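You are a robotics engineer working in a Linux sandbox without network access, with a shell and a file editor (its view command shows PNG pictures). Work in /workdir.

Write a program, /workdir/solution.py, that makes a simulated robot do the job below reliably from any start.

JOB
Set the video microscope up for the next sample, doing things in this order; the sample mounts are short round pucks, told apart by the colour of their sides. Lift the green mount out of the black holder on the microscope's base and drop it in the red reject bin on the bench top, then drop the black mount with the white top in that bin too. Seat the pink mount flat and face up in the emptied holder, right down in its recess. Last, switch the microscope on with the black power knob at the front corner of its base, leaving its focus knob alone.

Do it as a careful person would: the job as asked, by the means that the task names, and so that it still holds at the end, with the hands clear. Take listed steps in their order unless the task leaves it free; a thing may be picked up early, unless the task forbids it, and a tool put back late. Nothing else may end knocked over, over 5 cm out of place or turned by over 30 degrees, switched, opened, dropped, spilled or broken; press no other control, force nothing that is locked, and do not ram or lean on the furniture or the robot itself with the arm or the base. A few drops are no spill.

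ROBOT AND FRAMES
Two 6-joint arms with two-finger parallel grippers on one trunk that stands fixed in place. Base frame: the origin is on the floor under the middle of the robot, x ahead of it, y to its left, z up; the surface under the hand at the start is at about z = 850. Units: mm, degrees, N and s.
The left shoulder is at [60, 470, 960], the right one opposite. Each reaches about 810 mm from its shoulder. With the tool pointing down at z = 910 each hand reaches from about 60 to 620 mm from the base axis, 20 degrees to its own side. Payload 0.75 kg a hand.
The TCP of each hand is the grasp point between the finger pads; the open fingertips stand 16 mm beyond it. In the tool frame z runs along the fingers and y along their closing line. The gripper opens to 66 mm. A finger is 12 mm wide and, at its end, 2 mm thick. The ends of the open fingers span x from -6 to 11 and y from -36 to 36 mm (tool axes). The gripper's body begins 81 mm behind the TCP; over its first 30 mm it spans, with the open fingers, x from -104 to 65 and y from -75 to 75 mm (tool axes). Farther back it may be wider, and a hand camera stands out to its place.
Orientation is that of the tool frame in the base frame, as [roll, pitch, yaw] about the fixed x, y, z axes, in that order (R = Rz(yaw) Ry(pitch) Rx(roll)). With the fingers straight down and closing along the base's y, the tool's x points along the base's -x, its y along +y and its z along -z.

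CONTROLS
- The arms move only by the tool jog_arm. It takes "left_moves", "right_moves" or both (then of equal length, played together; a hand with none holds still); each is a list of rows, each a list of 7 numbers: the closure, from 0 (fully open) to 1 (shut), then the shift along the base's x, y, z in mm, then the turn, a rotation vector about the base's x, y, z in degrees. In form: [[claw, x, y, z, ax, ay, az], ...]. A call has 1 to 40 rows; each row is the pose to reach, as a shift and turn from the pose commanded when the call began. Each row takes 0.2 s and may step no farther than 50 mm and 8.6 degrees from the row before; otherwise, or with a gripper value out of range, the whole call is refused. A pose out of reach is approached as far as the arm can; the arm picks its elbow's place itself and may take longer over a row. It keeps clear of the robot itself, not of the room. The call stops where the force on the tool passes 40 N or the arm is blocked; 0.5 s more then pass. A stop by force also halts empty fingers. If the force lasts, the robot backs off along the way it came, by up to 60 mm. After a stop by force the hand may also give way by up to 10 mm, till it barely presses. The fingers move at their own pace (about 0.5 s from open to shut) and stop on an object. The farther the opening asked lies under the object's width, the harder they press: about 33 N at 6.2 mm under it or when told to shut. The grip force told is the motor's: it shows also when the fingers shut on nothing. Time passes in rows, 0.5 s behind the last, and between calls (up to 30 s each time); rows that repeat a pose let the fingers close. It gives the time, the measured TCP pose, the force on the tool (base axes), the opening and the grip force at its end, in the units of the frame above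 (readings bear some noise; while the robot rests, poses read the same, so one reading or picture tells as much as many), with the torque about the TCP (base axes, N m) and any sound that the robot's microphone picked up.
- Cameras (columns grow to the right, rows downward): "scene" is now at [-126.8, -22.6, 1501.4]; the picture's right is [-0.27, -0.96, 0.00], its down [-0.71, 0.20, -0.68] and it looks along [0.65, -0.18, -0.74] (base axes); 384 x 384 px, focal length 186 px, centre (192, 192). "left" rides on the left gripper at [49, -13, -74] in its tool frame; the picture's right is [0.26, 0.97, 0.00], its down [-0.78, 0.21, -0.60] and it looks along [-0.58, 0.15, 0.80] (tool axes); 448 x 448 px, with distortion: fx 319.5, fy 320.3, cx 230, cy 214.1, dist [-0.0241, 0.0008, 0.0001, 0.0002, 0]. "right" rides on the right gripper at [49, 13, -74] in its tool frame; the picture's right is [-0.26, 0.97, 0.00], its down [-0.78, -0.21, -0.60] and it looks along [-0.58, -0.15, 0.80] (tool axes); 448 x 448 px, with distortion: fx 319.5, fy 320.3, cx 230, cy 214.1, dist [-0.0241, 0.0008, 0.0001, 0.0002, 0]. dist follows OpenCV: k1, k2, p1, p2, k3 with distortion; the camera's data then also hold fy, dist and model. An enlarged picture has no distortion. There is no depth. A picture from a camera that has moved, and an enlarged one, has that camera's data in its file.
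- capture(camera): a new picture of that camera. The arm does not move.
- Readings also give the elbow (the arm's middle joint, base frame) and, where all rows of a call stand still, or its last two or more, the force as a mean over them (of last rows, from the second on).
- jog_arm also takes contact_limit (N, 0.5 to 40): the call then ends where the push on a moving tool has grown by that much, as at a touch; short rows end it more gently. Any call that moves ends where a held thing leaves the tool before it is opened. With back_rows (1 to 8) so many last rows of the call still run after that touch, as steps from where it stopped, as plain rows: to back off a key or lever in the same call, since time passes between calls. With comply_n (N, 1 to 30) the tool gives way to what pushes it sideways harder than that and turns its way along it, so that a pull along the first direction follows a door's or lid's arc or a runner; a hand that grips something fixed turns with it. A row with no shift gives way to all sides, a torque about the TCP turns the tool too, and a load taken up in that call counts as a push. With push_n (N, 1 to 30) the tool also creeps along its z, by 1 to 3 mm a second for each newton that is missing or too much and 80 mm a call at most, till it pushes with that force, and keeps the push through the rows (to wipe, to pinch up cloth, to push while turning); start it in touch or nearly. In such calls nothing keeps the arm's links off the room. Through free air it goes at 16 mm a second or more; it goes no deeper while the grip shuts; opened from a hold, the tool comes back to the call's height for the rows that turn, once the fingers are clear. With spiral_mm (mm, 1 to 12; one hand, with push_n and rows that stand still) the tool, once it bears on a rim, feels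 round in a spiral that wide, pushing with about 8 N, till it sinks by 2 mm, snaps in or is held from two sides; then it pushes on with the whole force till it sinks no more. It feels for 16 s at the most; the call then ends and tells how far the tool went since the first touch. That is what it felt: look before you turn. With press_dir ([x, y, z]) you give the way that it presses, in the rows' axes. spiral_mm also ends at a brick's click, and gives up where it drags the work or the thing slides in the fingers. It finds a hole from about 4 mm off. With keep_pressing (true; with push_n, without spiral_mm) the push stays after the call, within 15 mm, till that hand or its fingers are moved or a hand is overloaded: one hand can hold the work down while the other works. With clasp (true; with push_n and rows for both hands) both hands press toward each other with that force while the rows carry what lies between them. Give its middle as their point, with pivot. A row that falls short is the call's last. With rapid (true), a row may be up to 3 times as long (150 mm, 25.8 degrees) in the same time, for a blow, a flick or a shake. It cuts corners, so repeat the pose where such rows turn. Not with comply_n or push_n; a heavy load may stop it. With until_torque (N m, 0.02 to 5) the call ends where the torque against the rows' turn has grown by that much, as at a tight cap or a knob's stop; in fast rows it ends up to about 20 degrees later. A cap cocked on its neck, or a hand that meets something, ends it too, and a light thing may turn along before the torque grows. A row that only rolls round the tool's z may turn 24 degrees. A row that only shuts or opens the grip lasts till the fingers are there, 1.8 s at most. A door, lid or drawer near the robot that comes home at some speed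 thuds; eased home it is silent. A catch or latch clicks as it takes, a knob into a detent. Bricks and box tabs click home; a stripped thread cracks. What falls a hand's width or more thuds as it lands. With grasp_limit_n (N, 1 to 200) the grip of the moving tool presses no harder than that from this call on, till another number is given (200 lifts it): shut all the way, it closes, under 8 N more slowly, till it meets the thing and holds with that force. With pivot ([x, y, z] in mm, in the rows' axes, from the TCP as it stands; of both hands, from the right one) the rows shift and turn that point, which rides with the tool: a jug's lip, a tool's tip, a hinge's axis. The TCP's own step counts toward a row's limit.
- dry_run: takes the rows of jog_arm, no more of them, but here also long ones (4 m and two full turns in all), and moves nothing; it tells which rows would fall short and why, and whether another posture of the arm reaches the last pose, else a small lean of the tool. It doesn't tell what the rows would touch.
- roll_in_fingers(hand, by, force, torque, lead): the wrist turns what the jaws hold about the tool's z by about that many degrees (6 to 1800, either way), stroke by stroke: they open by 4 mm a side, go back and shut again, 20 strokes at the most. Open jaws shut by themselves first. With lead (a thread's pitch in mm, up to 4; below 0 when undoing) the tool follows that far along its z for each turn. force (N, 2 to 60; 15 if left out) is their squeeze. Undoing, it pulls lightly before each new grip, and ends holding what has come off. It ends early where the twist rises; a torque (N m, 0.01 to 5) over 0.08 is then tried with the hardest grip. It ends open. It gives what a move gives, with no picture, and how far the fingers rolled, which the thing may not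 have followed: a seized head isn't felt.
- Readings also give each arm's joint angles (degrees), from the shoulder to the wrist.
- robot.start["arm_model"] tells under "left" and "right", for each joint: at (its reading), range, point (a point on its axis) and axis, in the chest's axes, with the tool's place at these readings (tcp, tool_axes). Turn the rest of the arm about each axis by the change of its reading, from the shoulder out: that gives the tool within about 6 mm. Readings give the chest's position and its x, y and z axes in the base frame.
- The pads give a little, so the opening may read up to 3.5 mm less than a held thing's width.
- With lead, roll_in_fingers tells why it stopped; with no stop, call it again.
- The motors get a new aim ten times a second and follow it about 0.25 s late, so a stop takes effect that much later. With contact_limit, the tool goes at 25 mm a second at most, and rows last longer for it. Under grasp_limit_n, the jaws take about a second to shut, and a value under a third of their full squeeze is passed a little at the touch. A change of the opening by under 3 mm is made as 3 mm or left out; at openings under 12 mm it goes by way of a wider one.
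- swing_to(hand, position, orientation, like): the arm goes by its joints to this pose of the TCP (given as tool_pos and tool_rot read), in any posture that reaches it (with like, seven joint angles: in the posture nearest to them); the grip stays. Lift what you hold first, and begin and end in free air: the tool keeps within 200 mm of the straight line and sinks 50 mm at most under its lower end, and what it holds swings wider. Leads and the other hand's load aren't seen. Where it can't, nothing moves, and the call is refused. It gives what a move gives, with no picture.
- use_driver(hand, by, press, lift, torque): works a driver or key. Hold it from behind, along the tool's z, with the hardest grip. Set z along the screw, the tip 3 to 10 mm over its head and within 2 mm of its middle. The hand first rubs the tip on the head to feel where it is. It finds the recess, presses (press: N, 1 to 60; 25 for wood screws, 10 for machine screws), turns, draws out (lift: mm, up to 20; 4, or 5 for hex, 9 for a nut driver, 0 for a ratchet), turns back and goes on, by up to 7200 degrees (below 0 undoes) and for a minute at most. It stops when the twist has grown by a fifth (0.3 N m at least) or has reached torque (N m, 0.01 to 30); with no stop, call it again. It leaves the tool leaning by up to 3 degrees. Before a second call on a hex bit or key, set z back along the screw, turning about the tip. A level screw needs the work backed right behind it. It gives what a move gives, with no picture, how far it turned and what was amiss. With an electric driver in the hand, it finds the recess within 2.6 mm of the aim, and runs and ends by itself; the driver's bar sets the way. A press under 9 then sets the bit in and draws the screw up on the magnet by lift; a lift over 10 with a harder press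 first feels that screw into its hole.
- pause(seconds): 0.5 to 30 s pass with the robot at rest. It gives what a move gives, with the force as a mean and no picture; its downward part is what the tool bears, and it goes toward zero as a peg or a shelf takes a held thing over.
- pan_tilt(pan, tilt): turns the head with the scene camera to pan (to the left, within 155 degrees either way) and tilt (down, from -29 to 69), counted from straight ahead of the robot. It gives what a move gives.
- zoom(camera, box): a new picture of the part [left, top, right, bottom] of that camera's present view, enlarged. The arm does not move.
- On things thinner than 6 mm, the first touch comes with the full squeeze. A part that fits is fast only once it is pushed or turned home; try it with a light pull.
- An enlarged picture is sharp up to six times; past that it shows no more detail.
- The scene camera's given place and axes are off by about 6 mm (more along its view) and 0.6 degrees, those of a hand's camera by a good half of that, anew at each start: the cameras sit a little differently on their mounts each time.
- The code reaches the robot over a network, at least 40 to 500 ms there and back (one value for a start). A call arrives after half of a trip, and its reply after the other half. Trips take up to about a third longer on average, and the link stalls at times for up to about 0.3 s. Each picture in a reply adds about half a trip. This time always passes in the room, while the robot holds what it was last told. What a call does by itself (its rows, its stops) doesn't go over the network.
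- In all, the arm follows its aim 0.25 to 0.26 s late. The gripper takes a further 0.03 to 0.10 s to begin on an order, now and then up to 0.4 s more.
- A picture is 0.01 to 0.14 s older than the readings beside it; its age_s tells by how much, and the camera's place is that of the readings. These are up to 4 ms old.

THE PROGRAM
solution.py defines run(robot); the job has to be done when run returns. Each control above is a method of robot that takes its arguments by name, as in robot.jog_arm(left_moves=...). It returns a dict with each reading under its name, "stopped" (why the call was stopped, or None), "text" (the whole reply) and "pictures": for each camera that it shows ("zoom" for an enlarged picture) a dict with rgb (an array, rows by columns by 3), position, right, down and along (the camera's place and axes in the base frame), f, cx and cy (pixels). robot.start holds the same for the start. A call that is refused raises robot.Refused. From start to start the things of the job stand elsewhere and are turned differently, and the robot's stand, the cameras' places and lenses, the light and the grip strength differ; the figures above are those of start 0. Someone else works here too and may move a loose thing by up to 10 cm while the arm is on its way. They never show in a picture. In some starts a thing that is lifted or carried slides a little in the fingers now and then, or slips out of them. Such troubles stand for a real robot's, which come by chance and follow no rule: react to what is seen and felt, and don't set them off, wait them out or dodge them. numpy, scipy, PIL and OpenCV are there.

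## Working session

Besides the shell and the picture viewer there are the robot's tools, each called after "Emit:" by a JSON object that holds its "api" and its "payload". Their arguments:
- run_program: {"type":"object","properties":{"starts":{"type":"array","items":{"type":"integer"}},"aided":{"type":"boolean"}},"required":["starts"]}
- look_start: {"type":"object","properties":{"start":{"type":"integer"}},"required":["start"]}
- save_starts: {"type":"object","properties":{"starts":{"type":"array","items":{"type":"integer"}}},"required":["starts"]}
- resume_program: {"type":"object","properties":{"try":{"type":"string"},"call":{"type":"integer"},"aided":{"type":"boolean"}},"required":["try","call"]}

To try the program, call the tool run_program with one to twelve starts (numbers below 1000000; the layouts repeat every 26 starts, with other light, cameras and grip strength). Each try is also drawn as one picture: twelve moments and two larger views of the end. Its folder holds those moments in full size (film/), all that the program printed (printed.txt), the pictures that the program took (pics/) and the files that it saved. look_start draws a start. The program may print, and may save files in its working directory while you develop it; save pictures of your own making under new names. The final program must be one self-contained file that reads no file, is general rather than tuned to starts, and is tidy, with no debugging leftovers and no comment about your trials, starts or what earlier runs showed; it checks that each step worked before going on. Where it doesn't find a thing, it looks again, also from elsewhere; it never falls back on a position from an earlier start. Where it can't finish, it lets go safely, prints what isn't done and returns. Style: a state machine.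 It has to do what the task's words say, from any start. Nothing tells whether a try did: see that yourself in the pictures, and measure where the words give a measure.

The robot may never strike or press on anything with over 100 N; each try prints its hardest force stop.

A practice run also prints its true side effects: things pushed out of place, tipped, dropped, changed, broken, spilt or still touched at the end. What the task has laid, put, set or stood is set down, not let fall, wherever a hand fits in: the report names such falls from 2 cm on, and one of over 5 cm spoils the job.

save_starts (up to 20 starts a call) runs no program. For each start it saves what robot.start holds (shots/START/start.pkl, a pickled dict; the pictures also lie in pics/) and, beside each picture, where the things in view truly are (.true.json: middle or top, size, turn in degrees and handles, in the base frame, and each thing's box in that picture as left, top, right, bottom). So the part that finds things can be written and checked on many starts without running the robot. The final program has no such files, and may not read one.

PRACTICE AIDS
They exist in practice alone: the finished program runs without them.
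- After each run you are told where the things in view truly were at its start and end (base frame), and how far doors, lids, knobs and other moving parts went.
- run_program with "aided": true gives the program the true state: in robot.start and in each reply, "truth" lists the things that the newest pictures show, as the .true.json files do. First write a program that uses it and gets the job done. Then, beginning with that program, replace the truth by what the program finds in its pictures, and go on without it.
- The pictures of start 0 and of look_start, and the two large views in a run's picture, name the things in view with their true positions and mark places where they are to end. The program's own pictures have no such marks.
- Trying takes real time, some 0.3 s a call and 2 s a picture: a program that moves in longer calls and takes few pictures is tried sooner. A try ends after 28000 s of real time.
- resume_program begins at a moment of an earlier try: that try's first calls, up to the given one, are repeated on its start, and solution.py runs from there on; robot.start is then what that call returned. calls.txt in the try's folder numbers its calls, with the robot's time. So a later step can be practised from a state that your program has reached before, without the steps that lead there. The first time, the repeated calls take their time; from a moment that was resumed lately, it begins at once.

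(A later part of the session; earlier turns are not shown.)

```bash
cd /workdir/dev; cat src/00_head.py src/70_job.py
```

```text
"""Sets the video microscope up for the next sample.

A state machine works through the four steps of the job: the green mount and then the black one
go in the reject bin, the pink one is seated in the holder, and the power knob is turned on.
The scene camera finds the things. Each hand camera, by fitting the microscope's known shape to
its pictures, tells where its hand truly is, and checks every grip, drop and seating.
"""

# ------------------------------------------------------------------------------------------
# The job
# ------------------------------------------------------------------------------------------

STEPS = (("green", "bin", "the green mount is not in the reject bin"),
         ("black", "bin", "the black mount is not in the reject bin"),
         ("pink", "holder", "the pink mount is not seated in the holder"),
         (None, "knob", "the microscope is not switched on"))
MOST_TROUBLES, MOST_PLANS = 8, 16       # for one step
DIRECT_COST = 17.0                      # above this, setting a mount down on the way is weighed too


class State(Enum):
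    SURVEY = auto()
    CALIBRATE = auto()
    LOOK = auto()
    PLAN = auto()
    PICK = auto()
    CARRY = auto()
    DROP = auto()
    CHECK_BIN = auto()
    SET_DOWN = auto()
    SEAT = auto()
    SWITCH_ON = auto()
    RECOVER = auto()
    FINISH = auto()
    GIVE_UP = auto()
    END = auto()


class Job:
    def __init__(self, robot):
        self.robot = robot
        self.arms = [Arm(robot, side) for side in ("left", "right")]
        self.bench = Bench(robot, self.arms)
        self.planner = Planner(self.bench, self.arms)
        self.step = self.troubles = self.plans = 0
        self.route = None
        self.origin = None          # where the mount in hand was taken from
        self.dropped = False        # whether the present step's mount has been let go in the bin

    @property
    def colour(self):
        return STEPS[self.step][0]

    @property
    def goal(self):
        return STEPS[self.step][1]

    def run(self):
        state = State.SURVEY
        while state is not State.END:
            try:
                state = getattr(self, state.name.lower())()
            except (Trouble, self.robot.Refused) as trouble:
                print(f"{state.name}: {trouble}")
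                self.troubles += 1
                state = State.RECOVER if self.troubles < MOST_TROUBLES else State.GIVE_UP

    def step_done(self):
        self.step += 1
        self.troubles = self.plans = 0
        self.dropped = False
        return State.LOOK if self.step < len(STEPS) else State.FINISH

    # Moves that several states share

    def travel(self, arm, goal):
        legs = self.planner.way(arm, goal)
        if legs is None:
            raise Trouble(f"no clear way for the {arm.side} arm")
        for leg in legs:
            arm.run(leg, 22.0 if arm.held else 36.0)

    def park(self, but=None):
        for arm in self.arms:
            place = pose((290, -560 * arm.sign, 1180), tool_axes(-20 * arm.sign, 0))
            if arm is not but and norm(arm.at[:3, 3] - place[:3, 3]) > 50:
                self.travel(arm, place)

    def view_from(self, option):
        self.park(but=option.arm)
        self.travel(option.arm, option.at)
        return self.bench.look(option.arm)

    def view_of(self, point, arms, tilt, distance):
        """The picture of the point from the hand that is best placed for it; None if none is."""
        option = cheapest(self.planner.viewpoint(arm, point, tilt, distance) for arm in arms)
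        return option and self.view_from(option)

    def free_spots(self):
        """Bare places on the bench before the microscope, the most handy first."""
        bench = self.bench
        view = bench.scene_view(bench.spot(-220, -60), 300)
        spots = [bench.spot(x, y) for y in (-100, -40, -160, 20, -220, 80, -280) for x in (-250, -200)]
        return [spot for spot in spots if bench.is_bare(view, spot, 42) and not bench.in_bin(spot, 55)
                and all(norm((other.place - spot)[:2]) > 70 for other in bench.mounts.values())]

    def lower(self, arm, plan_put, tolerance):
        """Brings the held mount down to rest, looking on the way, and lets go of it; False if there is no
        room. plan_put gives the put for the mount as it now lies in the fingers."""
        put = plan_put(arm.held)
        if put is None:
            return False
        *way_in, ahead = self.planner.way_out(put.at)
        self.travel(arm, ahead)
        way_in, feelers = [inverse(put.at) @ at for at in way_in], [0.0, -2.5, 2.5]
        lowered, slack = False, 0.0
        while feelers:
            self.bench.look(arm)
            put = (plan_put(arm.held, azimuths=[put.azimuth])
                   or plan_put(arm.held, azimuths=put.azimuth + np.array([-10, -5, 5, 10])))
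            if put is None:
                return False
            goal = shifted(put.at, feelers[0] * rot_z(put.azimuth)[:, 0])
            miss = goal[:3, 3] - arm.at[:3, 3]
            if way_in:
                arm.go(goal @ way_in.pop(), 8.0, 2.0)
            elif lowered and miss[2] > -3:
                break
            elif lowered:       # it has come to rest on the holder's rim
                arm.go(lifted(arm.at, 6), 4.0, tries=1)
                lowered, slack, feelers = False, 0.0, feelers[1:]
            elif norm(miss[:2]) < tolerance + slack:
                arm.go(lifted(goal, -1.5), 3.0, tries=1)
                lowered = True
            else:
                arm.go(lifted(goal, 10), 4.0, tolerance, tries=1)
                slack += 0.3 * tolerance
        else:
            raise Trouble(f"the {arm.held.colour} mount does not go down")
        self.bench.mounts[self.colour] = self.bench.rested(arm.held.posed(arm.at @ arm.held.at))
        arm.held = None
        arm.set_opening(put.opening)
        return True

    def draw_back(self, arm):
        """Draws the hand back from whatever it is near."""
        if self.planner.gap(arm, arm.joints, arm.opening, arm.held) < TRAVEL_GAP:
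            arm.go(lifted(backed(arm.at, 50), 5 * bool(arm.held)), 12.0, tries=1)

    def withdraw(self, arm):
        arm.held = None
        arm.set_opening(max(arm.opening, 48))
        self.draw_back(arm)

    # States

    def survey(self):
        self.park()
        if not self.bench.find_microscope():
            raise Trouble("the microscope with the green mount is not to be seen")
        self.bench.scan(("black", "pink", "blue"))
        return State.CALIBRATE

    def calibrate(self):
        """Each hand looks at the microscope from a few poses, to learn how its readings are off."""
        for arm in self.arms:
            if not arm.calibrated:
                arm.set_opening(FULL_OPENING)
                views = [self.view_of(self.bench.spot(*point), [arm], tilt, distance) for point, tilt, distance
                         in (((-110, -30, 35), 8, 230), ((-30, -30, 50), 30, 200), ((20, -10, 100), 54, 220))]
                arm.calibrated = sum(view.anchored for view in views if view) >= 2
                if not arm.calibrated:
                    raise Trouble(f"the {arm.side} hand's camera does not make out the microscope")
        return State.LOOK

    def look(self):
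        """Finds where the things of the present step are now, from ever more places if need be."""
        bench, colour = self.bench, self.colour
        self.park()
        if colour is None:
            pink = bench.notice_mount(bench.scene_view(bench.spot(0, 0, HOLDER_TOP), 150), "pink")
            if pink is None or bench.in_holder(pink.place):     # the lens may hide the holder
                return State.SWITCH_ON
            self.step -= 1
            raise Trouble("the pink mount is no longer in the holder")
        if bench.bin:
            bench.notice_bin(bench.scene_view(bench.bin.place + 40 * UP, 230))
        last = bench.mounts.get(colour)
        if not (last and bench.notice_mount(bench.scene_view(last.place, 150), colour)):
            bench.scan([colour])
        for x, y in SEARCH_SPOTS:
            if colour in bench.mounts and bench.bin:
                break
            if view := self.view_of(bench.spot(x, y), self.arms, 0, 250):
                if not bench.bin:
                    bench.notice_bin(view)
                bench.notice_mount(view, colour)
        if not bench.bin:
            raise Trouble("the red bin is not to be seen")
        return State.PLAN if colour in bench.mounts else State.CHECK_BIN if self.goal == "bin" else State.RECOVER

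    def plan(self):
        mount = self.bench.mounts[self.colour]
        if self.goal == "bin" and self.bench.in_bin(mount.place):
            return State.CHECK_BIN
        self.plans += 1
        if self.plans > MOST_PLANS:
            return State.GIVE_UP
        self.route = self.planner.direct(mount, self.goal)
        if self.route is None or self.route.cost > DIRECT_COST:
            relay = self.planner.relay(mount, self.goal, self.free_spots())
            self.route = cheapest([self.route, relay])
        if self.route is None:
            raise Trouble(f"no arm finds room to take the {self.colour} mount")
        return State.PICK

    def pick(self):
        arm, grip, colour = self.route.arm, self.route, self.colour
        self.park(but=arm)
        arm.set_opening(grip.opening)
        self.travel(arm, backed(grip.at, HOVER))
        distance = HOVER
        for _ in range(8):
            mount = self.bench.look_for(arm, colour, around=distance == HOVER)
            if mount is None:
                self.bench.mounts.pop(colour)
                raise Trouble(f"the {colour} mount is no longer there")
            fresh = self.planner.regrip(grip, mount)
            if fresh is None or norm(step_between(fresh.at, grip.at)) > 25:
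                arm.go(backed(arm.at, HOVER - distance), 20.0, tries=1)
                return State.PLAN
            grip = fresh
            miss = apply(inverse(backed(grip.at, distance)), arm.at[:3, 3])
            if distance == 0 and norm(miss) < 3:
                break
            if norm(miss[:2]) < 3 + distance / 10:
                distance = 30.0 if distance == HOVER else 0.0
            arm.go(backed(grip.at, distance), 12.0, 2.0)
        else:
            raise Trouble(f"the hand does not come to rest round the {colour} mount")
        arm.set_opening(0)
        if not -4.5 < arm.opening - HOLDING < 4.5 + abs(grip.side) / 3:
            raise Trouble(f"the fingers did not close on the {colour} mount")
        arm.held = mount.posed(inverse(arm.at) @ mount.at)
        arm.held.at[1, 3] = 0.0
        self.origin = mount.place - mount.depth * UP
        del self.bench.mounts[colour]
        way_out = self.planner.way_out(arm.at)
        arm.go(way_out[0], 6.0)
        arm.go(way_out[-1], 14.0, tries=1)
        return State.CARRY

    def carry(self):
        """Makes sure of the mount in the fingers, and sends it on."""
        arm = self.route.arm
        if self.bench.look(arm).held_score < 0.4:
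            print(f"the hand camera does not show the {self.colour} mount well; the fingers feel it")
        return {"bin": State.DROP, "holder": State.SEAT, "bench": State.SET_DOWN}[self.route.goal]

    def drop(self):
        arm, bench = self.route.arm, self.bench
        for _ in range(4):
            drop, planned_for = self.planner.drop(arm, arm.held), bench.bin.at
            if drop is None:
                return State.SET_DOWN
            above = lifted(drop.at, OVER_BIN - drop.height)
            if not bench.in_bin(arm.at[:3, 3]) and (level := self.planner.level_like(arm, above)):
                self.travel(arm, level.at)
            self.travel(arm, above)
            view = bench.look(arm)
            seen = bench.notice_bin(bench.scene_view(bench.bin.place, 260))
            if not seen and view.likeness(bench.bin, [bench.scope])[0] < 0.75:
                self.park()
                bench.scan([])
            elif norm(step_between(planned_for, bench.bin.at)) < 8:
                break
        else:
            raise Trouble("the bin is not found at one place")
        arm.go(drop.at, 14.0)
        arm.held, self.dropped = None, True
        arm.set_opening(50)
        arm.go(above, 20.0, tries=1)
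        return State.CHECK_BIN

    def check_bin(self):
        """Looks for the mount in the bin, each time from where most of what is unseen shows."""
        bench, colour = self.bench, self.colour
        unseen = bench.bin_floor(12)
        for _ in range(3):
            option = cheapest(self.planner.bin_viewpoint(arm, unseen) for arm in self.arms)
            if option is None:
                break
            view = self.view_from(option)
            if bench.notice_in_bin(view, colour):
                bench.mounts.pop(colour, None)
                return self.step_done()
            unseen = unseen[~view.visible(unseen, [bench.bin], 3.0)]
            if len(unseen) < 12:
                break
        if self.dropped:
            self.park()
            bench.scan([colour])
            if colour not in bench.mounts or bench.in_bin(bench.mounts[colour].place):
                print(f"The {colour} mount was let go in the bin and lies nowhere else, though it is not seen there.")
                bench.mounts.pop(colour, None)
                return self.step_done()
            self.dropped = False
        raise Trouble(f"the {colour} mount is not to be seen in the bin")

    def set_down(self):
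        """Sets the mount down as planned, or else wherever and however there is room for it."""
        arm, spots = self.route.arm, self.free_spots() + [self.origin]
        faces = (UP, None, -UP) if self.goal == "holder" else (UP, -UP, None)
        rests = [(self.route.face, self.route.spot)] if self.route.goal == "bench" else []
        rests += [(face, spot + height * UP) for height, face, spot in product((0, 8), faces, spots)]
        for face, spot in rests:
            if self.lower(arm, partial(self.planner.put, arm, foot=spot, face=face), 3.0):
                arm.go(backed(arm.at, HOVER), 14.0, tries=1)
                if self.bench.look_for(arm, self.colour) is None:
                    raise Trouble(f"the {self.colour} mount is not where it was set down")
                return State.PLAN
        raise Trouble(f"no place to set the {self.colour} mount down")

    def seat(self):
        arm, bench = self.route.arm, self.bench
        if not self.lower(arm, partial(self.planner.seat, arm), 1.0):
            self.draw_back(arm)
            return State.SET_DOWN
        arm.go(backed(arm.at, 35), 8.0, tries=1)
        seated = bench.is_seated(bench.look(arm), self.colour)
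        arm.go(backed(arm.at, HOVER - 35), 14.0, tries=1)
        if not (seated or bench.is_seated(bench.look(arm), self.colour)):
            raise Trouble(f"the {self.colour} mount does not sit flat in the recess")
        return self.step_done()

    def switch_on(self):
        bench = self.bench
        turning = cheapest(self.planner.knob_turn(arm) for arm in self.arms)
        if turning is None:
            raise Trouble("no arm finds room to turn the power knob")
        arm = turning.arm
        arm.set_opening(KNOB_OPENING)
        self.travel(arm, lifted(turning.at, 50))
        planned_for = bench.knob.yaw
        bench.notice_knob(bench.look(arm))
        if abs(wrapped(bench.knob.yaw - planned_for)) > 14:
            raise Trouble("the power knob stands at another angle than was thought")
        for _ in range(3):
            arm.go(lifted(turning.at, 20), 6.0, tries=1)
            bench.look(arm)
            if norm((turning.at - arm.at)[:2, 3]) < 1.5:
                break
        arm.go(turning.at, 5.0, 4.0, tries=2)
        path = [arm.joints_for(at) for at in turning.poses]
        if not is_smooth([arm.joints, *path]):
            raise Trouble(f"the {arm.side} wrist cannot make the turn")
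        arm.set_opening(0)
        if not 3 < arm.opening < 19:
            raise Trouble("the fingers did not close on the power knob's bar")
        arm.follow(path, 14.0)      # the knob's stop may end the turn
        arm.set_opening(KNOB_OPENING)
        arm.go(lifted(arm.at, 50), 10.0, 10.0)
        if not bench.is_switched_on(bench.look(arm)):
            self.park()
            if not bench.is_switched_on(bench.scene_view(bench.knob.place, 60)):
                raise Trouble("the power knob does not point at its on mark")
        return self.step_done()

    def recover(self):
        for arm in self.arms:
            arm.rest()
            if arm.held and arm.opening > MOUNT_HEIGHT - 6:
                self.draw_back(arm)
                return State.CARRY if self.troubles % 3 else State.SET_DOWN
            self.withdraw(arm)
        if self.bench.scope is None:
            return State.SURVEY
        return State.LOOK if all(arm.calibrated for arm in self.arms) else State.CALIBRATE

    def finish(self):
        self.park()
        print("The job is done.")
        return State.END

    def give_up(self):
        """Sets down what is held and clears the hands, each as far as it can still be done."""
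        def attempt(action, *arguments):
            try:
                action(*arguments)
            except (Trouble, self.robot.Refused) as trouble:
                print(f"GIVE_UP: {trouble}")

        for _ in range(3):
            if any(arm.held for arm in self.arms):
                attempt(self.set_down)
        for arm in self.arms:
            attempt(self.withdraw, arm)
        attempt(self.park)
        print("Not done: " + "; ".join(step[2] for step in STEPS[self.step:]) + ".")
        return State.END


def run(robot):
    Job(robot).run()
```

```bash
cd /workdir/dev; cat src/10_geom.py src/20_models.py src/40_arm.py
```

```text
from collections import namedtuple
from copy import copy
from enum import Enum, auto
from functools import partial
from itertools import product

import cv2
import numpy as np
from scipy.spatial import ConvexHull
from scipy.spatial.transform import Rotation

# ------------------------------------------------------------------------------------------
# Poses: 4 x 4 matrices, in mm; angles are in degrees
# ------------------------------------------------------------------------------------------

UP = np.array([0.0, 0.0, 1.0])


def turn(vector):
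    return cv2.Rodrigues(np.radians(np.asarray(vector, float)))[0]


def turn_of(matrix):
    return Rotation.from_matrix(matrix).as_rotvec(degrees=True)


def rot_z(angle):
    c, s = np.cos(np.radians(angle)), np.sin(np.radians(angle))
    return np.array([[c, -s, 0], [s, c, 0], [0, 0, 1.0]])


def rot_y(angle):
    c, s = np.cos(np.radians(angle)), np.sin(np.radians(angle))
    return np.array([[c, 0, s], [0, 1.0, 0], [-s, 0, c]])


def pose(place=(0, 0, 0), axes=None):
    result = np.eye(4)
    result[:3, 3] = place
    if axes is not None:
        result[:3, :3] = axes
    return result


def inverse(a):
    return pose(-a[:3, :3].T @ a[:3, 3], a[:3, :3].T)


def apply(a, points):
    return np.asarray(points, float) @ a[:3, :3].T + a[:3, 3]


def shifted(a, shift):
    return pose(a[:3, 3] + shift, a[:3, :3])


def nudged(a, step):
    """The pose shifted by step[:3] and turned about its own origin by step[3:]."""
    return pose(a[:3, 3] + step[:3], turn(step[3:]) @ a[:3, :3])


def step_between(a, b):
    return np.r_[b[:3, 3] - a[:3, 3], turn_of(b[:3, :3] @ a[:3, :3].T)]


def norm(vector):
    return float(np.linalg.norm(vector))


def bearing(vector):
    return float(np.degrees(np.arctan2(vector[1], vector[0])))


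def angle_between(a, b):
    return float(np.degrees(np.arccos(np.clip(np.dot(a, b) / norm(a) / norm(b), -1, 1))))


def wrapped(angle):
    return (angle + 180) % 360 - 180


def within(point, xs, ys, margin=0.0):
    return xs[0] - margin < point[0] < xs[1] + margin and ys[0] - margin < point[1] < ys[1] + margin


def spread(*sigmas):
    return np.diag(np.square(np.array(sigmas, float)) + 1e-8)


class Solid:
    """A convex piece of a thing. colour names the test that its pixels pass, if there is one; gloss
    is how far in from its outline it mirrors other colours."""

    def __init__(self, corners, colour=None, name="", gloss=0.0):
        self.corners = np.array(corners, float)
        self.planes = np.unique(ConvexHull(self.corners).equations.round(6), axis=0)
        self.middle = self.corners.mean(axis=0)
        self.radius = np.linalg.norm(self.corners - self.middle, axis=1).max()
        self.low, self.high = self.corners.min(axis=0), self.corners.max(axis=0)
        self.colour, self.name, self.gloss = colour, name, gloss

    def entry(self, eye, rays, margin=0.0):
        """How many times its length each ray goes before it enters the solid grown by margin."""
        result = np.full(len(rays), np.inf)
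        off_axis = np.linalg.norm(np.cross(self.middle - eye, rays), axis=1)
        near = off_axis < (self.radius + 2 * abs(margin)) * np.linalg.norm(rays, axis=1)
        if near.any():
            height = self.planes[:, :3] @ eye + self.planes[:, 3] - margin
            slope = rays[near] @ self.planes[:, :3].T
            slope[slope == 0] = 1e-9
            enter = np.where(slope < 0, -height / slope, 0).max(axis=1)
            leave = np.where(slope > 0, -height / slope, np.inf).min(axis=1)
            result[near] = np.where(enter < leave, enter, np.inf)
        return result

    def distance(self, points):
        """A lower bound of the distance of each point, below zero inside."""
        return (points @ self.planes[:, :3].T + self.planes[:, 3]).max(axis=1)


def box(xs, ys, zs):
    return [(x, y, z) for x in xs for y in ys for z in zs]


def chamfered(xs, ys, zs, cut):
    inner = [(low + cut, high - cut) for low, high in (xs, ys, zs)]
    return box(xs, *inner[1:]) + box(inner[0], ys, inner[2]) + box(*inner[:2], zs)


def cylinder(radius, zs, x=0.0, y=0.0, sides=36):
    angles = np.arange(sides) * 2 * np.pi / sides
    return [(x + radius * np.cos(a), y + radius * np.sin(a), z) for a in angles for z in zs]


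class Body:
    """A rigid thing: its solids and its pose in the base frame."""

    def __init__(self, solids, at):
        self.solids = solids
        self.at = at

    @property
    def place(self):
        return self.at[:3, 3]

    @property
    def yaw(self):
        return bearing(self.at[:3, 0])

    @property
    def corners(self):
        return apply(self.at, np.vstack([solid.corners for solid in self.solids]))

    def local(self, points):
        return apply(inverse(self.at), points)


# ------------------------------------------------------------------------------------------
# Shapes of the things of the job and of the hand
# ------------------------------------------------------------------------------------------

BENCH_Z = 850.0
MOUNT_RADIUS, MOUNT_HEIGHT = 18.85, 26.0
TWO_TONED = ("green", "black")      # these mounts have a white face

# The microscope's frame has its origin on the bench under the holder, x toward its back.
BASE_TOP, RECESS_FLOOR, HOLDER_TOP = 35.0, 41.0, 46.9
RECESS_HALF, HOLDER_HALF, HOLDER_CUT = 22.0, 30.0, 1.15
BASE_XS, BASE_YS = (-143, 222), (-219, 115)
BENCH_FRONT = -316
POWER_KNOB = (-100.0, 70.0, BASE_TOP)
FOCUS_KNOB = (0.0, -120.0, BASE_TOP)
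CAPTURE_BUTTON = (-100.0, -170.0, 43.0)
KNOB_OFF, KNOB_ON = 45.0, -45.0
BAR_TOP = 23.5

BIN_HEIGHT = 99.0
BIN_XS, BIN_YS = (-104, 103), (-69.5, 69.5)


def knob_solids(at, name):
    return [Solid(apply(at, cylinder(16.2, (0, 7.2))), "black", name),
            Solid(apply(at, box((-15.8, 15.8), (-3.8, 3.8), (6, BAR_TOP))), "black", name + " bar")]


def microscope_solids():
    outer, inner, wall = (-HOLDER_HALF, HOLDER_HALF), RECESS_HALF, (RECESS_FLOOR, HOLDER_TOP)
    holder = [chamfered(outer, outer, (BASE_TOP, RECESS_FLOOR), HOLDER_CUT)]
    for side in ((inner, outer[1]), (outer[0], -inner)):
        holder += [chamfered(side, outer, wall, HOLDER_CUT), chamfered(outer, side, wall, HOLDER_CUT)]
    return [Solid(corners, "black", "holder") for corners in holder] + [
        Solid(box(BASE_XS, BASE_YS, (0, BASE_TOP)), None, "base"),
        Solid(cylinder(34, (169, 189)), None, "ring light"),
        Solid(cylinder(21.6, (189, 345)), "black", "tube"),
        Solid(box((-26, 26), (-26, 26), (345, 400)), None, "head"),
        Solid(box((10, 175), (-25, 25), (200, 290)), None, "clamp"),
        Solid(cylinder(13, (BASE_TOP, 460), 150, sides=8), None, "post"),
        Solid(box((142.2, 151), (-248, -70.1), (99.3, 237.7)), "black", "monitor"),
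        Solid(box((149, 167), (-178.2, -139.9), (BASE_TOP, 140)), "black", "monitor"),
        Solid(cylinder(10.7, (38, 46), *CAPTURE_BUTTON[:2]), "blue", "button"),
        *knob_solids(pose(FOCUS_KNOB, rot_z(60)), "focus")]


def neighbour_solids():
    """The room of the instruments to both sides of the microscope and its bin."""
    return [Solid(box((-170, 300), (-900, -452), (0, 92))), Solid(box((-150, 300), (-900, -478), (0, 170))),
            Solid(box((-185, 300), (275, 700), (0, 150)))]


def bin_solids():
    """An open parts bin; its low end leans out toward its own x."""
    (back, front), (right, left), foot, lip = BIN_XS, BIN_YS, 87, 54
    profile = ((back, 0), (back, BIN_HEIGHT), (62, BIN_HEIGHT), (front, lip), (foot, 0))
    pieces = [box((back, foot), BIN_YS, (0, 3)), box((back, back + 3), BIN_YS, (0, BIN_HEIGHT))]
    pieces += [[(x, y, z) for x, z in profile for y in ys] for ys in ((right, right + 3), (left - 3, left))]
    labelled_end = box((foot - 3, foot), BIN_YS, (0,)) + box((front - 3, front), BIN_YS, (lip,))
    return [Solid(corners, "red", "bin") for corners in pieces + [labelled_end]]


class Mount(Body):
    """A sample mount; its frame is at its middle, with z toward its face."""

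    def __init__(self, colour, at):
        half, cut = MOUNT_HEIGHT / 2, 0.9
        top = half - 2.2 * (colour in TWO_TONED)
        side = cylinder(MOUNT_RADIUS, (cut - half, top - cut)) + cylinder(MOUNT_RADIUS - cut, (-half, top))
        solids = [Solid(side, colour, colour, gloss=1.2)]
        if colour in TWO_TONED:
            solids.append(Solid(cylinder(MOUNT_RADIUS - 0.3, (top, half + 0.5)), "white", "face"))
        super().__init__(solids, at)
        self.colour = colour

    def posed(self, at):
        """The same mount at another pose."""
        other = copy(self)
        other.at = at
        return other

    @property
    def axis(self):
        return self.at[:3, 2]

    @property
    def lying(self):
        return abs(self.axis[2]) < 0.5

    @property
    def depth(self):
        """How far its lowest point is below its middle."""
        upright = min(abs(self.axis[2]), 1.0)
        return MOUNT_HEIGHT / 2 * upright + MOUNT_RADIUS * np.sqrt(1 - upright ** 2)


def finger_solids(opening, colour=None):
    solids = []
    for side in (-1, 1):
        tip, waist, root = (box(xs, [side * (opening / 2 + y) for y in ys], (z,)) for xs, ys, z in (
            ((-1.8, 8.1), (0, 1.7), 16), ((-18.3, 16.9), (4.5, 23.4), -30), ((-30, 26), (5, 30), -60)))
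        solids += [Solid(tip + waist, colour, "finger"), Solid(waist + root, None, "finger")]
    return solids


def skin(corners, gap):
    """Points over a solid given by eight corners in the order of box()."""
    grid = np.array(corners, float).reshape(2, 2, 2, 3)
    for axis in range(3):
        low, high = np.take(grid, 0, axis), np.take(grid, 1, axis)
        count = int(np.linalg.norm(high - low, axis=-1).max() // gap) + 2
        grid = np.moveaxis(np.linspace(low, high, count), 0, axis)
    inner = np.zeros(grid.shape[:3], bool)
    inner[1:-1, 1:-1, 1:-1] = True
    return grid[~inner]


def hand_parts(opening, camera):
    """The corners of the hand's parts in the tool frame; camera is the hand camera's pose there."""
    block = pose((-82.5, 0, -104.7), rot_y(25))
    return [*(solid.corners for solid in finger_solids(opening)),
            *(box((-22, 22), (s * opening / 2, s * (opening / 2 + 26)), (-81, -60)) for s in (-1, 1)),
            box((-25, 28), (-75, 75), (-122, -81)),
            box((-32, 32), (-35, 35), (-235, -122)),
            apply(block, box((-21, 21), (-21, 21), (-23, 0))),
            apply(camera, box((-8, 8), (-8, 8), (-16, 0)))]


def hand_points(opening, camera):
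    """Points all over the hand, closer together toward the fingertips."""
    return np.vstack([skin(corners, 9 if k < 4 or k > 7 else 14 if k < 7 else 24)
                      for k, corners in enumerate(hand_parts(opening, camera))])

# ------------------------------------------------------------------------------------------
# One arm: kinematics, what its pictures tell of its true pose, and moves against its friction
# ------------------------------------------------------------------------------------------

UPPER_ARM, FOREARM, HAND = np.array([59.55, 0.0, 300.0]), 300.0, 199.8
JOINT_LOW = np.array([-120, -60, 8, -160, 12, -168.0])
JOINT_HIGH = np.array([120, 68, 165, 160, 122, 168.0])
FULL_OPENING = 66.0

# A joint trails its command: by SAG at the middle of a dead band that is SLACK wide each way.
SAG = np.array([0.0, -1.15, -0.4, 0.0, 0.0, 0.0])
SLACK = np.array([0.18, 1.0, 0.45, 0.28, 0.28, 0.25])
FINE = np.array([0.03, 0.04, 0.06, 0.2, 0.12, 0.3])

# The readings' errors: joint offsets, a shift of the whole arm, and a rest that fades as it moves.
OFFSET_SIGMAS, SHIFT_SIGMAS = (2.0, 0.7, 0.7, 3.5, 1.5, 2.0), (9.0, 9.0, 2.0)
REST_SIGMAS = (1.5, 1.5, 1.5, 0.4, 0.4, 0.4)


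class Trouble(Exception):
    """A step did not work out; the job looks again and goes on from what it finds."""


def is_smooth(path):
    """Whether a path of joint angles has no gaps and no leaps."""
    return all(joints is not None for joints in path) and np.abs(np.diff(path, axis=0)).max(initial=0) < 30


class Arm:
    def __init__(self, robot, side):
        self.robot, self.side = robot, side
        self.sign = 1 if side == "right" else -1
        self.shoulder = np.array([60.0, -470.0 * self.sign, 960.0])
        self.error = np.zeros(15)
        self.doubt = spread(*OFFSET_SIGMAS, *SHIFT_SIGMAS, *REST_SIGMAS)
        self.slack = SLACK.copy()
        self.lead = np.zeros(6)     # where each joint's command lies in its dead band
        self.joints = None
        self.read(robot.start)
        self.joints_at_look = self.joints
        self.first_view = View(robot.start["pictures"][side])
        self.camera = inverse(self.forward(self.joints)) @ self.first_view.at
        self.camera_set = self.calibrated = False
        self.claw = 1 - min(self.opening / FULL_OPENING, 1.0)
        self.held = None            # the Mount in the fingers, posed in the tool frame

    # Kinematics

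    def links(self, joints):
        """The elbow, the wrist and the tool's axes."""
        s = self.sign
        axes = rot_z(s * joints[0]) @ rot_y(joints[1])
        elbow = self.shoulder + axes @ UPPER_ARM
        axes = axes @ rot_y(joints[2])
        wrist = elbow + FOREARM * axes[:, 2]
        return elbow, wrist, axes @ rot_z(s * joints[3]) @ rot_y(joints[4]) @ rot_z(s * joints[5])

    def forward(self, joints):
        _, wrist, axes = self.links(joints)
        return pose(wrist + HAND * axes[:, 2], axes)

    def stretch(self, at):
        return norm(at[:3, 3] - HAND * at[:3, 2] - self.shoulder)

    def solve(self, at):
        """The joint angles for a tool pose, elbow up and wrist bent forward; None if too far."""
        wrist = at[:3, 3] - HAND * at[:3, 2] - self.shoulder
        upper = norm(UPPER_ARM)
        cosine = (wrist @ wrist - upper ** 2 - FOREARM ** 2) / (2 * upper * FOREARM)
        if abs(cosine) >= 1:
            return None
        bend, crank = np.arccos(cosine), np.arctan2(UPPER_ARM[0], UPPER_ARM[2])
        shoulder = np.degrees(np.arctan2(norm(wrist[:2]), wrist[2]) - crank
                              - np.arctan2(FOREARM * np.sin(bend), upper + FOREARM * cosine))
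        elbow = np.degrees(bend + crank)
        rest = (rot_z(bearing(wrist)) @ rot_y(shoulder + elbow)).T @ at[:3, :3]
        return np.array([self.sign * bearing(wrist), shoulder, elbow, self.sign * bearing(rest[:, 2]),
                         angle_between(rest[:, 2], UP), self.sign * bearing((-rest[2, 0], rest[2, 1]))])

    def true_pose(self, joints, error=None):
        error = self.error if error is None else error
        return nudged(self.forward(joints + error[:6]), error[9:] + np.r_[error[6:9], 0, 0, 0])

    def joints_for(self, at):
        """The readings at which the tool truly has that pose; None where the arm should not go."""
        joints = self.solve(nudged(at, -self.error[9:] - np.r_[self.error[6:9], 0, 0, 0]))
        if joints is None:
            return None
        joints = joints - self.error[:6]
        return joints if np.all((joints > JOINT_LOW) & (joints < JOINT_HIGH)) else None

    @property
    def at(self):
        return self.true_pose(self.joints)

    def solids(self):
        """Rough shapes of the arm as it stands, in the base frame."""
        elbow, wrist, _ = self.links(self.joints + self.error[:6])
        block = np.array(box(*[(-34, 34)] * 3), float)
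        parts = [np.vstack([a + block, b + block]) for a, b in ((self.shoulder, elbow), (elbow, wrist))]
        parts += [apply(self.at, corners) for corners in hand_parts(self.opening, self.camera)]
        return [Solid(corners) for corners in parts]

    # Readings and pictures

    def read(self, reply):
        axes = Rotation.from_euler("xyz", reply[self.side + "_tool_rot"], degrees=True).as_matrix()
        told = np.delete(np.array(reply[self.side + "_joint angles"], float), 2)
        joints = self.solve(pose(reply[self.side + "_tool_pos"], axes))
        if joints is None or np.abs(joints - told).max() > 2:
            joints = told
        self.joints = joints
        self.opening = float(reply[self.side + "_gripper_width"])

    def read_at_rest(self, reply):
        """Reads a reply to a call that left the joints' commands as they were."""
        before = self.joints
        self.read(reply)
        self.lead = np.clip(self.lead - (self.joints - before), -self.slack, self.slack)

    def rest(self):
        self.read_at_rest(self.robot.pause(seconds=0.5))

    def take_view(self):
        """A picture of the hand camera, posed where the camera is believed to be."""
        self.rest()
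        view = View(self.robot.capture(camera=self.side)["pictures"][self.side])
        keep = np.exp(-np.sqrt((norm(self.joints - self.joints_at_look) + 0.3) / 60))
        fade = np.r_[np.ones(9), np.full(6, keep)]
        self.error = self.error * fade
        self.doubt = self.doubt * np.outer(fade, fade)
        self.doubt[9:, 9:] += (1 - keep ** 2) * spread(*REST_SIGMAS)
        self.joints_at_look = self.joints
        if not self.camera_set:
            self.set_camera(view)
        return self.posed_view(view, self.at)

    def posed_view(self, view, at):
        """The hand camera's view with the tool at that pose."""
        view = copy(view)
        view.at = at @ self.camera
        view.riders = [Body(finger_solids(self.opening), inverse(self.camera))]
        return view

    def set_camera(self, view):
        """Finds how the camera truly sits on the hand from the outlines of the open fingers."""
        view.at = self.camera
        fingers = Body(finger_solids(self.opening, "black"), np.eye(4))
        match = view.fit([fingers], [], {view: spread(3, 3, 4, 0.05, 0.05, 0.05)}, (30, 16, 8, 4, 2))
        if match.share > 0.5:
            self.camera, self.camera_set = view.at, True

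    def camera_slopes(self):
        base = self.at @ self.camera
        return np.column_stack([step_between(base, self.true_pose(self.joints, self.error + step) @ self.camera)
                                for step in 0.01 * np.eye(15)]) / 0.01

    def camera_doubt(self):
        slopes = self.camera_slopes()
        return slopes @ self.doubt @ slopes.T

    def learn(self, camera_at, remaining):
        """Takes in the camera's pose as fitted to a picture, with the covariance that remains."""
        slopes, before = self.camera_slopes(), self.camera_doubt()
        gain = self.doubt @ slopes.T @ np.linalg.inv(before)
        for _ in range(2):
            self.error = self.error + gain @ step_between(self.at @ self.camera, camera_at)
        self.doubt = self.doubt - gain @ (before - remaining) @ gain.T

    # Moves

    def line(self, start, goal, gap=10.0):
        """Joint angles along a straight move of the tool; None if it leaves the arm's range."""
        step = step_between(start, goal)
        count = int(max(norm(step[:3]) / gap, norm(step[3:]) / 4)) + 1
        path = [self.joints_for(nudged(start, step * (i + 1) / count)) for i in range(count)]
        return path if is_smooth(path) else None

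    def timed(self, path, speed):
        """The path cut into rows of at most speed mm, easing in and out."""
        path = np.array([self.joints, *path])
        poses = [self.forward(joints) for joints in path]
        steps = [step_between(a, b) for a, b in zip(poses, poses[1:])]
        lengths = [max(norm(s[:3]), 5 * norm(s[3:]), 4 * np.abs(d).max(), 1e-6)
                   for s, d in zip(steps, np.diff(path, axis=0))]
        marks = np.r_[0, np.cumsum(lengths)]
        rows, done = [], 0.0
        while done < marks[-1]:
            done = min(done + min(speed, 5 + done, 2.5 + 0.45 * (marks[-1] - done)), marks[-1])
            rows.append(np.array([np.interp(done, marks, column) for column in path.T]))
        return rows

    def follow(self, path, speed):
        """Runs along a path of joint angles, each joint's command leading it through its friction.
        Returns why the robot stopped short, or None."""
        rows = self.timed(path, speed)
        while rows:
            start, lead_before = self.joints, self.lead
            aim, lead, heading = start.copy(), self.lead.copy(), np.zeros(6)
            origin = last = self.forward(start + lead + SAG)
            moves = []
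            while rows and len(moves) < 36:
                going = np.abs(rows[0] - aim) > FINE
                heading[going] = np.sign(rows[0] - aim)[going]
                aim[going] = rows.pop(0)[going]
                lead[going] = (heading * self.slack)[going]
                step = step_between(last, self.forward(aim + lead + SAG))
                pieces = int(max(norm(step[:3]) / 46, norm(step[3:]) / 8)) + 1
                for i in range(pieces):
                    row = step_between(origin, nudged(last, step * (i + 1) / pieces))
                    moves.append([float(value) for value in (self.claw, *row)])
                last = nudged(last, step)
            reply = self.robot.jog_arm(**{self.side + "_moves": moves + moves[-1:]})
            self.read(reply)
            if reply["stopped"]:
                self.lead = np.zeros(6)
                return reply["stopped"]
            self.note_friction(start, lead_before, aim + lead, heading)
        return None

    def note_friction(self, start, lead_before, command, heading):
        """Keeps track of the dead bands from how each joint answered its command."""
        trailing = command - self.joints
        moved = (self.joints - start) * heading > FINE
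        crossed = moved & (lead_before * heading < 0) & (np.abs(self.joints - start) < 6)
        stuck = ~moved & (trailing * heading > self.slack)
        extra = (trailing * heading - self.slack) / 2
        self.slack = np.clip(self.slack + np.where(crossed | stuck, 0.6 * extra, 0), 0.4 * SLACK, 1.8 * SLACK)
        self.lead = np.where(moved, heading * self.slack, np.clip(trailing, -self.slack, self.slack))

    def run(self, path, speed):
        if path is None:
            raise Trouble(f"the {self.side} arm cannot reach there")
        stopped = self.follow(path, speed)
        if self.held and self.opening < MOUNT_HEIGHT - 6:
            colour, self.held = self.held.colour, None
            raise Trouble(f"the {colour} mount slipped out of the fingers")
        if stopped:
            raise Trouble(f"the {self.side} arm was stopped: {stopped}")

    def go(self, goal, speed=12.0, tolerance=3.0, tries=3):
        """A straight move, made good until the tool is within tolerance of the goal."""
        for _ in range(tries):
            self.run(self.line(self.at, goal), speed)
            if norm(self.at[:3, 3] - goal[:3, 3]) < tolerance:
                return

    def set_opening(self, opening):
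        self.claw = 1 - min(float(opening) / FULL_OPENING, 1.0)
        self.read_at_rest(self.robot.jog_arm(**{self.side + "_moves": [[self.claw, 0, 0, 0, 0, 0, 0]] * 4}))
```

```bash
cd /workdir/dev; cat src/50_bench.py
```

```text
# ------------------------------------------------------------------------------------------
# The bench: where its things are, as the cameras show them
# ------------------------------------------------------------------------------------------

HEAD_POSES = ((0, 45), (-30, 45), (30, 45), (0, 28))
TILES = ((-170, 130), (-190, -130), (-130, -390))      # from the holder; they cover the work area
SEARCH_SPOTS = ((-260, -80), (-240, -330), (-100, -340), (-260, 130), (-130, -100), (-130, 120))
AS_EXPECTED = 0.08          # in doubt, a mount is taken to lie as it did before, or else to stand face up
Sighting = namedtuple("Sighting", "rank score mount clear")
UNSEEN = Sighting(0.0, 0.0, None, False)


def best_sighting(sightings):
    return max([UNSEEN, *sightings], key=lambda sighting: sighting.rank)


class Bench:
    def __init__(self, robot, arms):
        self.robot, self.arms = robot, arms
        self.scope = self.knob = self.bin = self.neighbours = None
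        self.mounts = {}                # those that are known to stand free, by colour
        self.pile = []                  # where mounts lie in the bin, in its frame
        self.overview = None
        self.scene_fix = np.eye(4)      # how the scene camera truly sits

    def bodies(self, but=None):
        found = (self.scope, self.knob, self.bin, *self.mounts.values())
        return [body for body in found if body is not None and body is not but]

    def spot(self, x, y, z=0.0):
        return apply(self.scope.at, (x, y, z))

    def in_bin(self, point, margin=0.0):
        return self.bin is not None and within(self.bin.local(point), BIN_XS, BIN_YS, margin)

    def in_holder(self, point):
        return norm(self.scope.local(point)[:2]) < RECESS_HALF

    def is_open(self, point):
        """Whether the point is in the work area, where a hand can get."""
        local = self.scope.local(point)
        return within(local, (BENCH_FRONT, 130), (-620, 400)) and all(
            solid.distance(local[None])[0] > 0 for solid in self.neighbours.solids)

    def levels(self, point):
        """The heights on which a mount may rest there."""
        local, heights = self.scope.local(point), []
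        if norm(local[:2]) < 32:
            heights.append(RECESS_FLOOR if norm(local[:2]) < 8 else HOLDER_TOP)
        elif within(local, BASE_XS, BASE_YS, 3):
            heights.append(BASE_TOP)
        if not within(local, BASE_XS, BASE_YS, 3):
            heights.append(3.0 if self.in_bin(point) else 0.0)
        return BENCH_Z + np.array(heights)

    def rested(self, mount):
        """The mount as it comes to rest from about that pose."""
        axes = rot_z(bearing(mount.axis)) @ rot_y(90 if mount.lying else 180 * (mount.axis[2] < 0))
        level = min(self.levels(mount.place), key=lambda height: abs(mount.place[2] - mount.depth - height))
        return mount.posed(pose((*mount.place[:2], level + mount.posed(pose(axes=axes)).depth), axes))

    # The scene camera

    def turn_head(self, pan, tilt):
        self.robot.pan_tilt(pan=pan, tilt=tilt)
        self.robot.pause(seconds=0.5)
        self.overview = View(self.robot.capture(camera="scene")["pictures"]["scene"])

    def zoom(self, pixel, half):
        half = min(max(half, 32), self.overview.size.min() / 2)
        u, v = np.clip(pixel, half, self.overview.size - half)
        area = [float(edge) for edge in (u - half, v - half, u + half, v + half)]
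        view = View(self.robot.zoom(camera="scene", box=area)["pictures"]["zoom"])
        view.at = view.at @ self.scene_fix
        view.riders = [Body(arm.solids(), inverse(view.at)) for arm in self.arms]
        return view

    def scene_view(self, point, radius):
        return self.zoom(self.overview.project(point), radius * self.overview.scale(point))

    def find_microscope(self):
        """Finds the microscope by the green mount in its holder, and sets the scene camera by it."""
        for head in HEAD_POSES:
            self.turn_head(*head)
            wide = self.zoom(self.overview.size / 2, 0.7 * self.overview.focal[0])
            for patch in wide.patches("green", 9)[:3]:
                place = wide.on_level(patch.mean(axis=0), BENCH_Z + RECESS_FLOOR + MOUNT_HEIGHT / 2)
                if place is not None and self.fit_microscope(self.scene_view(place + (0, -60, 50), 230), place):
                    return True
        return False

    def fit_microscope(self, view, near):
        green, given = Mount("green", pose(near)), view.at
        for patch in view.patches("green", 20)[:1]:
            view.centre_on(green, [], patch)
        for yaw in (0, 8, -8, 16, -16, 24, -24, 32, -32):
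            view.at = given
            scope = Body(microscope_solids(), pose((*green.place[:2], BENCH_Z), rot_z(yaw)))
            free = {scope: spread(20, 20, 0, 0, 0, 3), view: spread(6, 6, 8, 0.6, 0.6, 0.6)}
            if view.fit([scope], [green], free, (16, 12, 8, 5, 3, 2)).share > 0.6:
                self.scope, self.scene_fix = scope, inverse(given) @ view.at
                self.neighbours = Body(neighbour_solids(), scope.at)
                self.knob = Body(knob_solids(np.eye(4), "power"), scope.at @ pose(POWER_KNOB, rot_z(KNOB_OFF)))
                self.notice_knob(view)
                self.notice_mount(view, "green")
                return True
        return False

    def scan(self, colours):
        """Looks over the whole work area for the bin and the mounts of those colours."""
        for colour in colours:
            self.mounts.pop(colour, None)
        views = [self.scene_view(self.spot(x, y), 240) for x, y in TILES]
        for view in reversed(views):
            if self.notice_bin(view):
                break
        for colour in colours:
            if (found := self.search(views, colour)).score > 0.5:
                self.mounts[colour] = found.mount

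    def is_bare(self, view, point, radius):
        """Whether the picture shows nothing but light bench top around the point."""
        ring = np.vstack([cylinder(r, (0,), sides=16) for r in np.linspace(5, radius, 5)]) + point
        colours = view.colours_at(view.project(ring)[None])[0]
        plain = (colours.min(axis=1) > 0.5) & (np.ptp(colours, axis=1) < 0.13)
        return bool(np.mean(plain & view.shows(ring)) > 0.96)

    # Finding things in any picture

    def notice_knob(self, view):
        """Measures how the power knob is turned; None if the picture does not tell."""
        best, angle = 0.55, None
        for guess in np.arange(-90, 90, 22.5):
            knob = Body(self.knob.solids, self.scope.at @ pose(POWER_KNOB, rot_z(guess)))
            view.fit([knob], self.bodies(self.knob), {knob: spread(1.5, 1.5, 0.5, 0, 0, 12)}, (6, 3, 2))
            score, sight = view.likeness(knob, self.bodies(self.knob))
            if score > best and sight > 0.6:
                best, angle = score, (knob.yaw - self.scope.yaw + 90) % 180 - 90
        if angle is not None:
            self.knob.at = self.scope.at @ pose(POWER_KNOB, rot_z(angle))
        return angle

    def is_switched_on(self, view):
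        angle = self.notice_knob(view)
        return angle is not None and abs(angle - KNOB_ON) < 10

    def notice_bin(self, view):
        """Finds the bin where it was, or else by its red patch; False if the picture does not show it."""
        others = [body for body in self.bodies(self.bin) if not self.in_bin(body.place)]
        solids = self.bin.solids if self.bin else bin_solids()

        def settled(body):
            reach = np.clip(12 * view.scale(body.place), 8, 20)
            match = view.fit([body], others, {body: spread(15, 15, 2, 0, 0, 8)}, (reach, reach / 2, 4, 3))
            body.at = pose((*body.place[:2], BENCH_Z), rot_z(body.yaw))
            score, sight = view.likeness(body, others)
            return score * (sight > 0.3) * (view.shows(body.corners).mean() > 0.6), body

        known = self.bin and settled(Body(solids, self.bin.at))
        found = [known] if known else []
        if not known or known[0] < 0.85:
            patches = view.patches("red", 300)
            place = view.on_level(np.vstack(patches).mean(axis=0), BENCH_Z + 50) if patches else None
            if place is not None:
                guesses = [Body(solids, pose(place - 50 * UP, rot_z(yaw))) for yaw in range(0, 360, 15)]
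                for guess in guesses:
                    view.centre_on(guess, others, np.vstack(patches))
                guesses.sort(key=lambda guess: -view.likeness(guess, others)[0])
                found += [settled(guess) for guess in guesses[:5]]
        score, body = max(found, key=lambda pair: pair[0] + 0.05 * (pair is known), default=(0, None))
        if score > 0.78:
            self.bin = body
        return score > 0.78

    def settle(self, view, mount, known=False):
        """Fits a guessed mount to the picture. The score tells how well its colours are then shown; the
        rank, by which guesses are compared, also counts its outline and its specimen."""
        last = self.mounts.get(mount.colour)
        others = self.bodies(last)
        free = {mount: spread(8, 8, 0.5, 0, 0, 15 * mount.lying)}
        reach = np.clip(6 * view.scale(mount.place), 4, 16)
        match = view.fit([mount], others, free, (reach, reach / 2, 2))
        score, sight = view.likeness(mount, others)
        score *= min(1.0, sight / 0.45)
        if mount.colour == "black":     # much else is black, so its outline has to match as well
            score *= min(1.0, match.share / (0.2 if known else 0.55))
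        specimen = self.notice_specimen(view, mount, others) if mount.colour == "pink" else None
        as_expected = mount.axis @ (last.axis if last else UP) > 0.85
        rank = score * (0.75 + 0.25 * match.share + 0.12 * bool(specimen) + AS_EXPECTED * as_expected)
        return Sighting(rank, score, mount, score > 0.85 and match.share > 0.45 and as_expected)

    @staticmethod
    def notice_specimen(view, mount, others):
        """Whether the end toward the camera bears the specimen; None if the picture does not tell. The
        mount is turned end for end if that shows it to be so."""
        toward = view.place - mount.place
        slant = mount.axis @ toward / norm(toward)
        end = np.sign(slant) * MOUNT_HEIGHT / 2
        points = apply(mount.at, np.vstack([cylinder(radius, (end,), sides=12) for radius in (1.5, 3.5, 12)]))
        if abs(slant) < 0.3 or not view.visible(points, others).all():
            return None
        middle, ring = np.split(view.colours_at(view.project(points)[None])[0], [24])
        if has_colour("pink", ring, loosely=True).mean() < 0.7:
            return None
        plain = np.median(ring, axis=0)
        specimen = bool(np.linalg.norm(middle - plain, axis=1).mean() > 0.14 * norm(plain))
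        if specimen != (slant > 0):
            mount.at = mount.at @ pose(axes=rot_y(180))
        return specimen

    def search(self, views, colour, near=None):
        """The best sighting of that mount anywhere in the pictures, or at the place of the mount near."""
        lying = [rot_z(yaw) @ rot_y(90) for yaw in range(0, 360 if colour in TWO_TONED else 180, 30)]
        others, best = self.bodies(self.mounts.get(colour)), UNSEEN
        for family in ([np.eye(3)], [rot_y(180)] * (colour in TWO_TONED) + lying):
            guesses = []
            for view, axes in product(views, family):
                sample = Mount(colour, pose(axes=axes))
                found = [guess for patch in view.patches(colour, 12)[:14]
                         for guess in self.guesses(view, sample, patch, others)]
                if near:
                    found.append(sample.posed(pose(near.place + (sample.depth - near.depth) * UP, axes)))
                guesses += [(view.likeness(guess, others)[0], view, guess) for guess in found]
            guesses.sort(key=lambda entry: -entry[0])
            best = best_sighting([best, *(self.settle(view, guess) for _, view, guess in guesses[:4])])
            if colour == "blue" or (best.clear and best.mount.axis[2] > 0.9):
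                break
        return best

    def guesses(self, view, sample, patch, others):
        """Mounts turned like the sample that would rest on something and show as that patch."""
        found = []
        for level in BENCH_Z + np.array([0.0, BASE_TOP, RECESS_FLOOR]):
            place = view.on_level(patch.mean(axis=0), level + sample.depth)
            if place is None or not self.is_open(place):
                continue
            if not 0.08 < len(patch) / (view.scale(place) ** 2 * 4 * MOUNT_RADIUS ** 2) < 1.8:
                continue
            knobs = [self.knob.place, self.spot(*FOCUS_KNOB), self.spot(*CAPTURE_BUTTON)]
            if min(norm(np.cross(knob + 8 * UP - view.place, view.ray(patch.mean(axis=0)))) for knob in knobs) < 12:
                continue
            mount = sample.posed(pose(place, sample.at[:3, :3]))
            view.centre_on(mount, others, patch)
            if not (self.is_open(mount.place) and view.shows(mount.place, 12 * view.scale(mount.place))):
                continue
            for height in self.levels(mount.place):
                if abs(height - level) < 4:
                    found.append(mount.posed(pose((*mount.place[:2], height + mount.depth), mount.at[:3, :3])))
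        return found

    def notice_mount(self, view, colour):
        """Finds the mount where it was, or else anywhere in the picture; None if it is not shown."""
        last = self.mounts.get(colour)
        found = self.settle(view, last.posed(last.at), known=True) if last else UNSEEN
        if not (found.clear and found.mount.axis[2] > 0.9):
            found = best_sighting([found, self.search([view], colour, found.mount if found.score > 0.3 else None)])
        if found.score < 0.55:
            return None
        self.mounts[colour] = found.mount
        return found.mount

    # The hand cameras

    def look(self, arm):
        """A picture of the hand camera. What it shows of the microscope corrects the arm's pose."""
        view = arm.take_view()
        if arm.held:
            self.notice_held(arm, view)
        believed, doubt = view.at, arm.camera_doubt()
        for searching in (False, True):
            begin_at = view.turned_onto(self.scope) if searching else None
            match = view.fit([self.scope, self.knob], self.bodies(), {view: doubt}, (12, 8, 5, 3, 2), begin_at)
            view.anchored = match.share > 0.6 and match.hits > 40 and match.surprise < 7
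            if view.anchored:
                arm.learn(view.at, match.doubts[view])
                break
            view.at = believed
            if match.expected < 80:
                break
        return view

    def notice_held(self, arm, view):
        """Measures how the mount lies in the fingers: much as before, unless it is seen to have slid."""
        axes = arm.at[:3, :3]
        frame = np.kron(np.eye(2), axes)
        found = []
        for shift in (None, (0, 0, 0), (6, 0, 3), (0, 0, 8), (-5, 0, 0), (10, 0, 8)):
            doubt = spread(6, 0.7, 6, 1, 14, 1) if shift else spread(1.5, 0.7, 1.5, 0.4, 0.4, 0.4)
            mount = arm.held.posed(shifted(arm.at @ arm.held.at, axes @ (shift or (0, 0, 0))))
            match = view.fit([mount], [self.scope], {mount: frame @ doubt @ frame.T}, (18, 12, 6, 3, 2)[not shift:])
            found.append((0.7 * view.likeness(mount, [self.scope])[0] + 0.3 * match.share - 0.07 * bool(shift), mount))
            if found[-1][0] > 0.86:
                break
        view.held_score, mount = max(found, key=lambda pair: pair[0])
        if view.held_score > 0.55:
            arm.held = mount.posed(inverse(arm.at) @ mount.at)
        view.riders.append(arm.held.posed(inverse(arm.camera) @ arm.held.at))

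    def bin_floor(self, step=2):
        """A grid of points over the inside of the bin, about as high as the mounts that lie there."""
        return apply(self.bin.at, box(np.arange(-97, 84, step), np.arange(-63, 64, step), (16,)))

    def notice_in_bin(self, view, colour):
        """Whether the picture shows that mount in the bin: a broad patch, dark or not red, where none lay before."""
        points = self.bin_floor()
        seen = view.visible(points, [self.bin], 2.0)
        colours = view.colours_at(view.project(points)[None])[0]
        foreign = (colours[:, 0] < 1.25 * colours[:, 1] + 0.04) & (colours[:, 1] > 0.07)
        light = np.float32(colours[:, 0] * (seen & ~foreign)).reshape(-1, 64)
        around = cv2.morphologyEx(light, cv2.MORPH_CLOSE, np.ones((25, 25), np.uint8)).ravel()
        covered = np.uint8(seen & (foreign | (colours[:, 0] < 0.4 * around))).reshape(-1, 64)
        covered = cv2.morphologyEx(covered, cv2.MORPH_CLOSE, np.ones((3, 3), np.uint8))
        disc = cv2.getStructuringElement(cv2.MORPH_ELLIPSE, (9, 9))
        covered = cv2.morphologyEx(covered, cv2.MORPH_OPEN, disc, borderValue=0).ravel() > 0
        local, green = self.bin.local(points), seen & has_colour("green", colours)
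        earlier = self.pile + ([np.median(local[green], axis=0)] if colour != "green" and green.sum() > 8 else [])
        for place in earlier:
            covered &= np.linalg.norm(local - place, axis=1) > 36
        if 45 < covered.sum() < 900:
            self.pile.append(np.median(local[covered], axis=0))
            return True
        return False

    def is_seated(self, view, colour):
        """Whether the picture shows the mount face up, with the outline that it has right down in the recess."""
        mount = self.notice_mount(view, colour)
        if not (mount and view.anchored and self.in_holder(mount.place) and mount.axis[2] > 0):
            return False
        seated, others = mount.posed(pose(self.spot(0, 0, RECESS_FLOOR + MOUNT_HEIGHT / 2))), self.bodies(mount)
        match = view.fit([seated], others, {seated: spread(3, 3, 0.3, 0, 0, 0)}, (8, 5, 3, 2))
        off_middle = np.abs(self.scope.local(seated.place)[:2]).max()
        return match.share > 0.75 and view.likeness(seated, others)[0] > 0.89 and off_middle < 4.5

    def look_for(self, arm, colour, around=False):
        """Finds the mount with the hand camera; that it rests on its support corrects the arm's pose.
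        With around, the other things in the picture are found anew, too."""
        view = self.look(arm)
        if around:
            self.notice_bin(self.scene_view(self.bin.place + 40 * UP, 230))
            for other in list(self.mounts.values()):
                if other.colour != colour and view.visible(other.place[None], [])[0]:
                    self.notice_mount(view, other.colour)
        mount = self.notice_mount(view, colour)
        if mount and abs(mount.axis[2]) > 0.99:
            seen = mount.posed(mount.at)
            free = {view: arm.camera_doubt(), seen: spread(8, 8, 0.5, 0.3, 0.3, 0)}
            match = view.fit([seen], self.bodies(mount), free, (4, 3, 2))
            if match.share > 0.5 and match.surprise < 6:
                arm.learn(view.at, match.doubts[view])
                mount.at = pose(seen.place, mount.at[:3, :3])
        return mount
```

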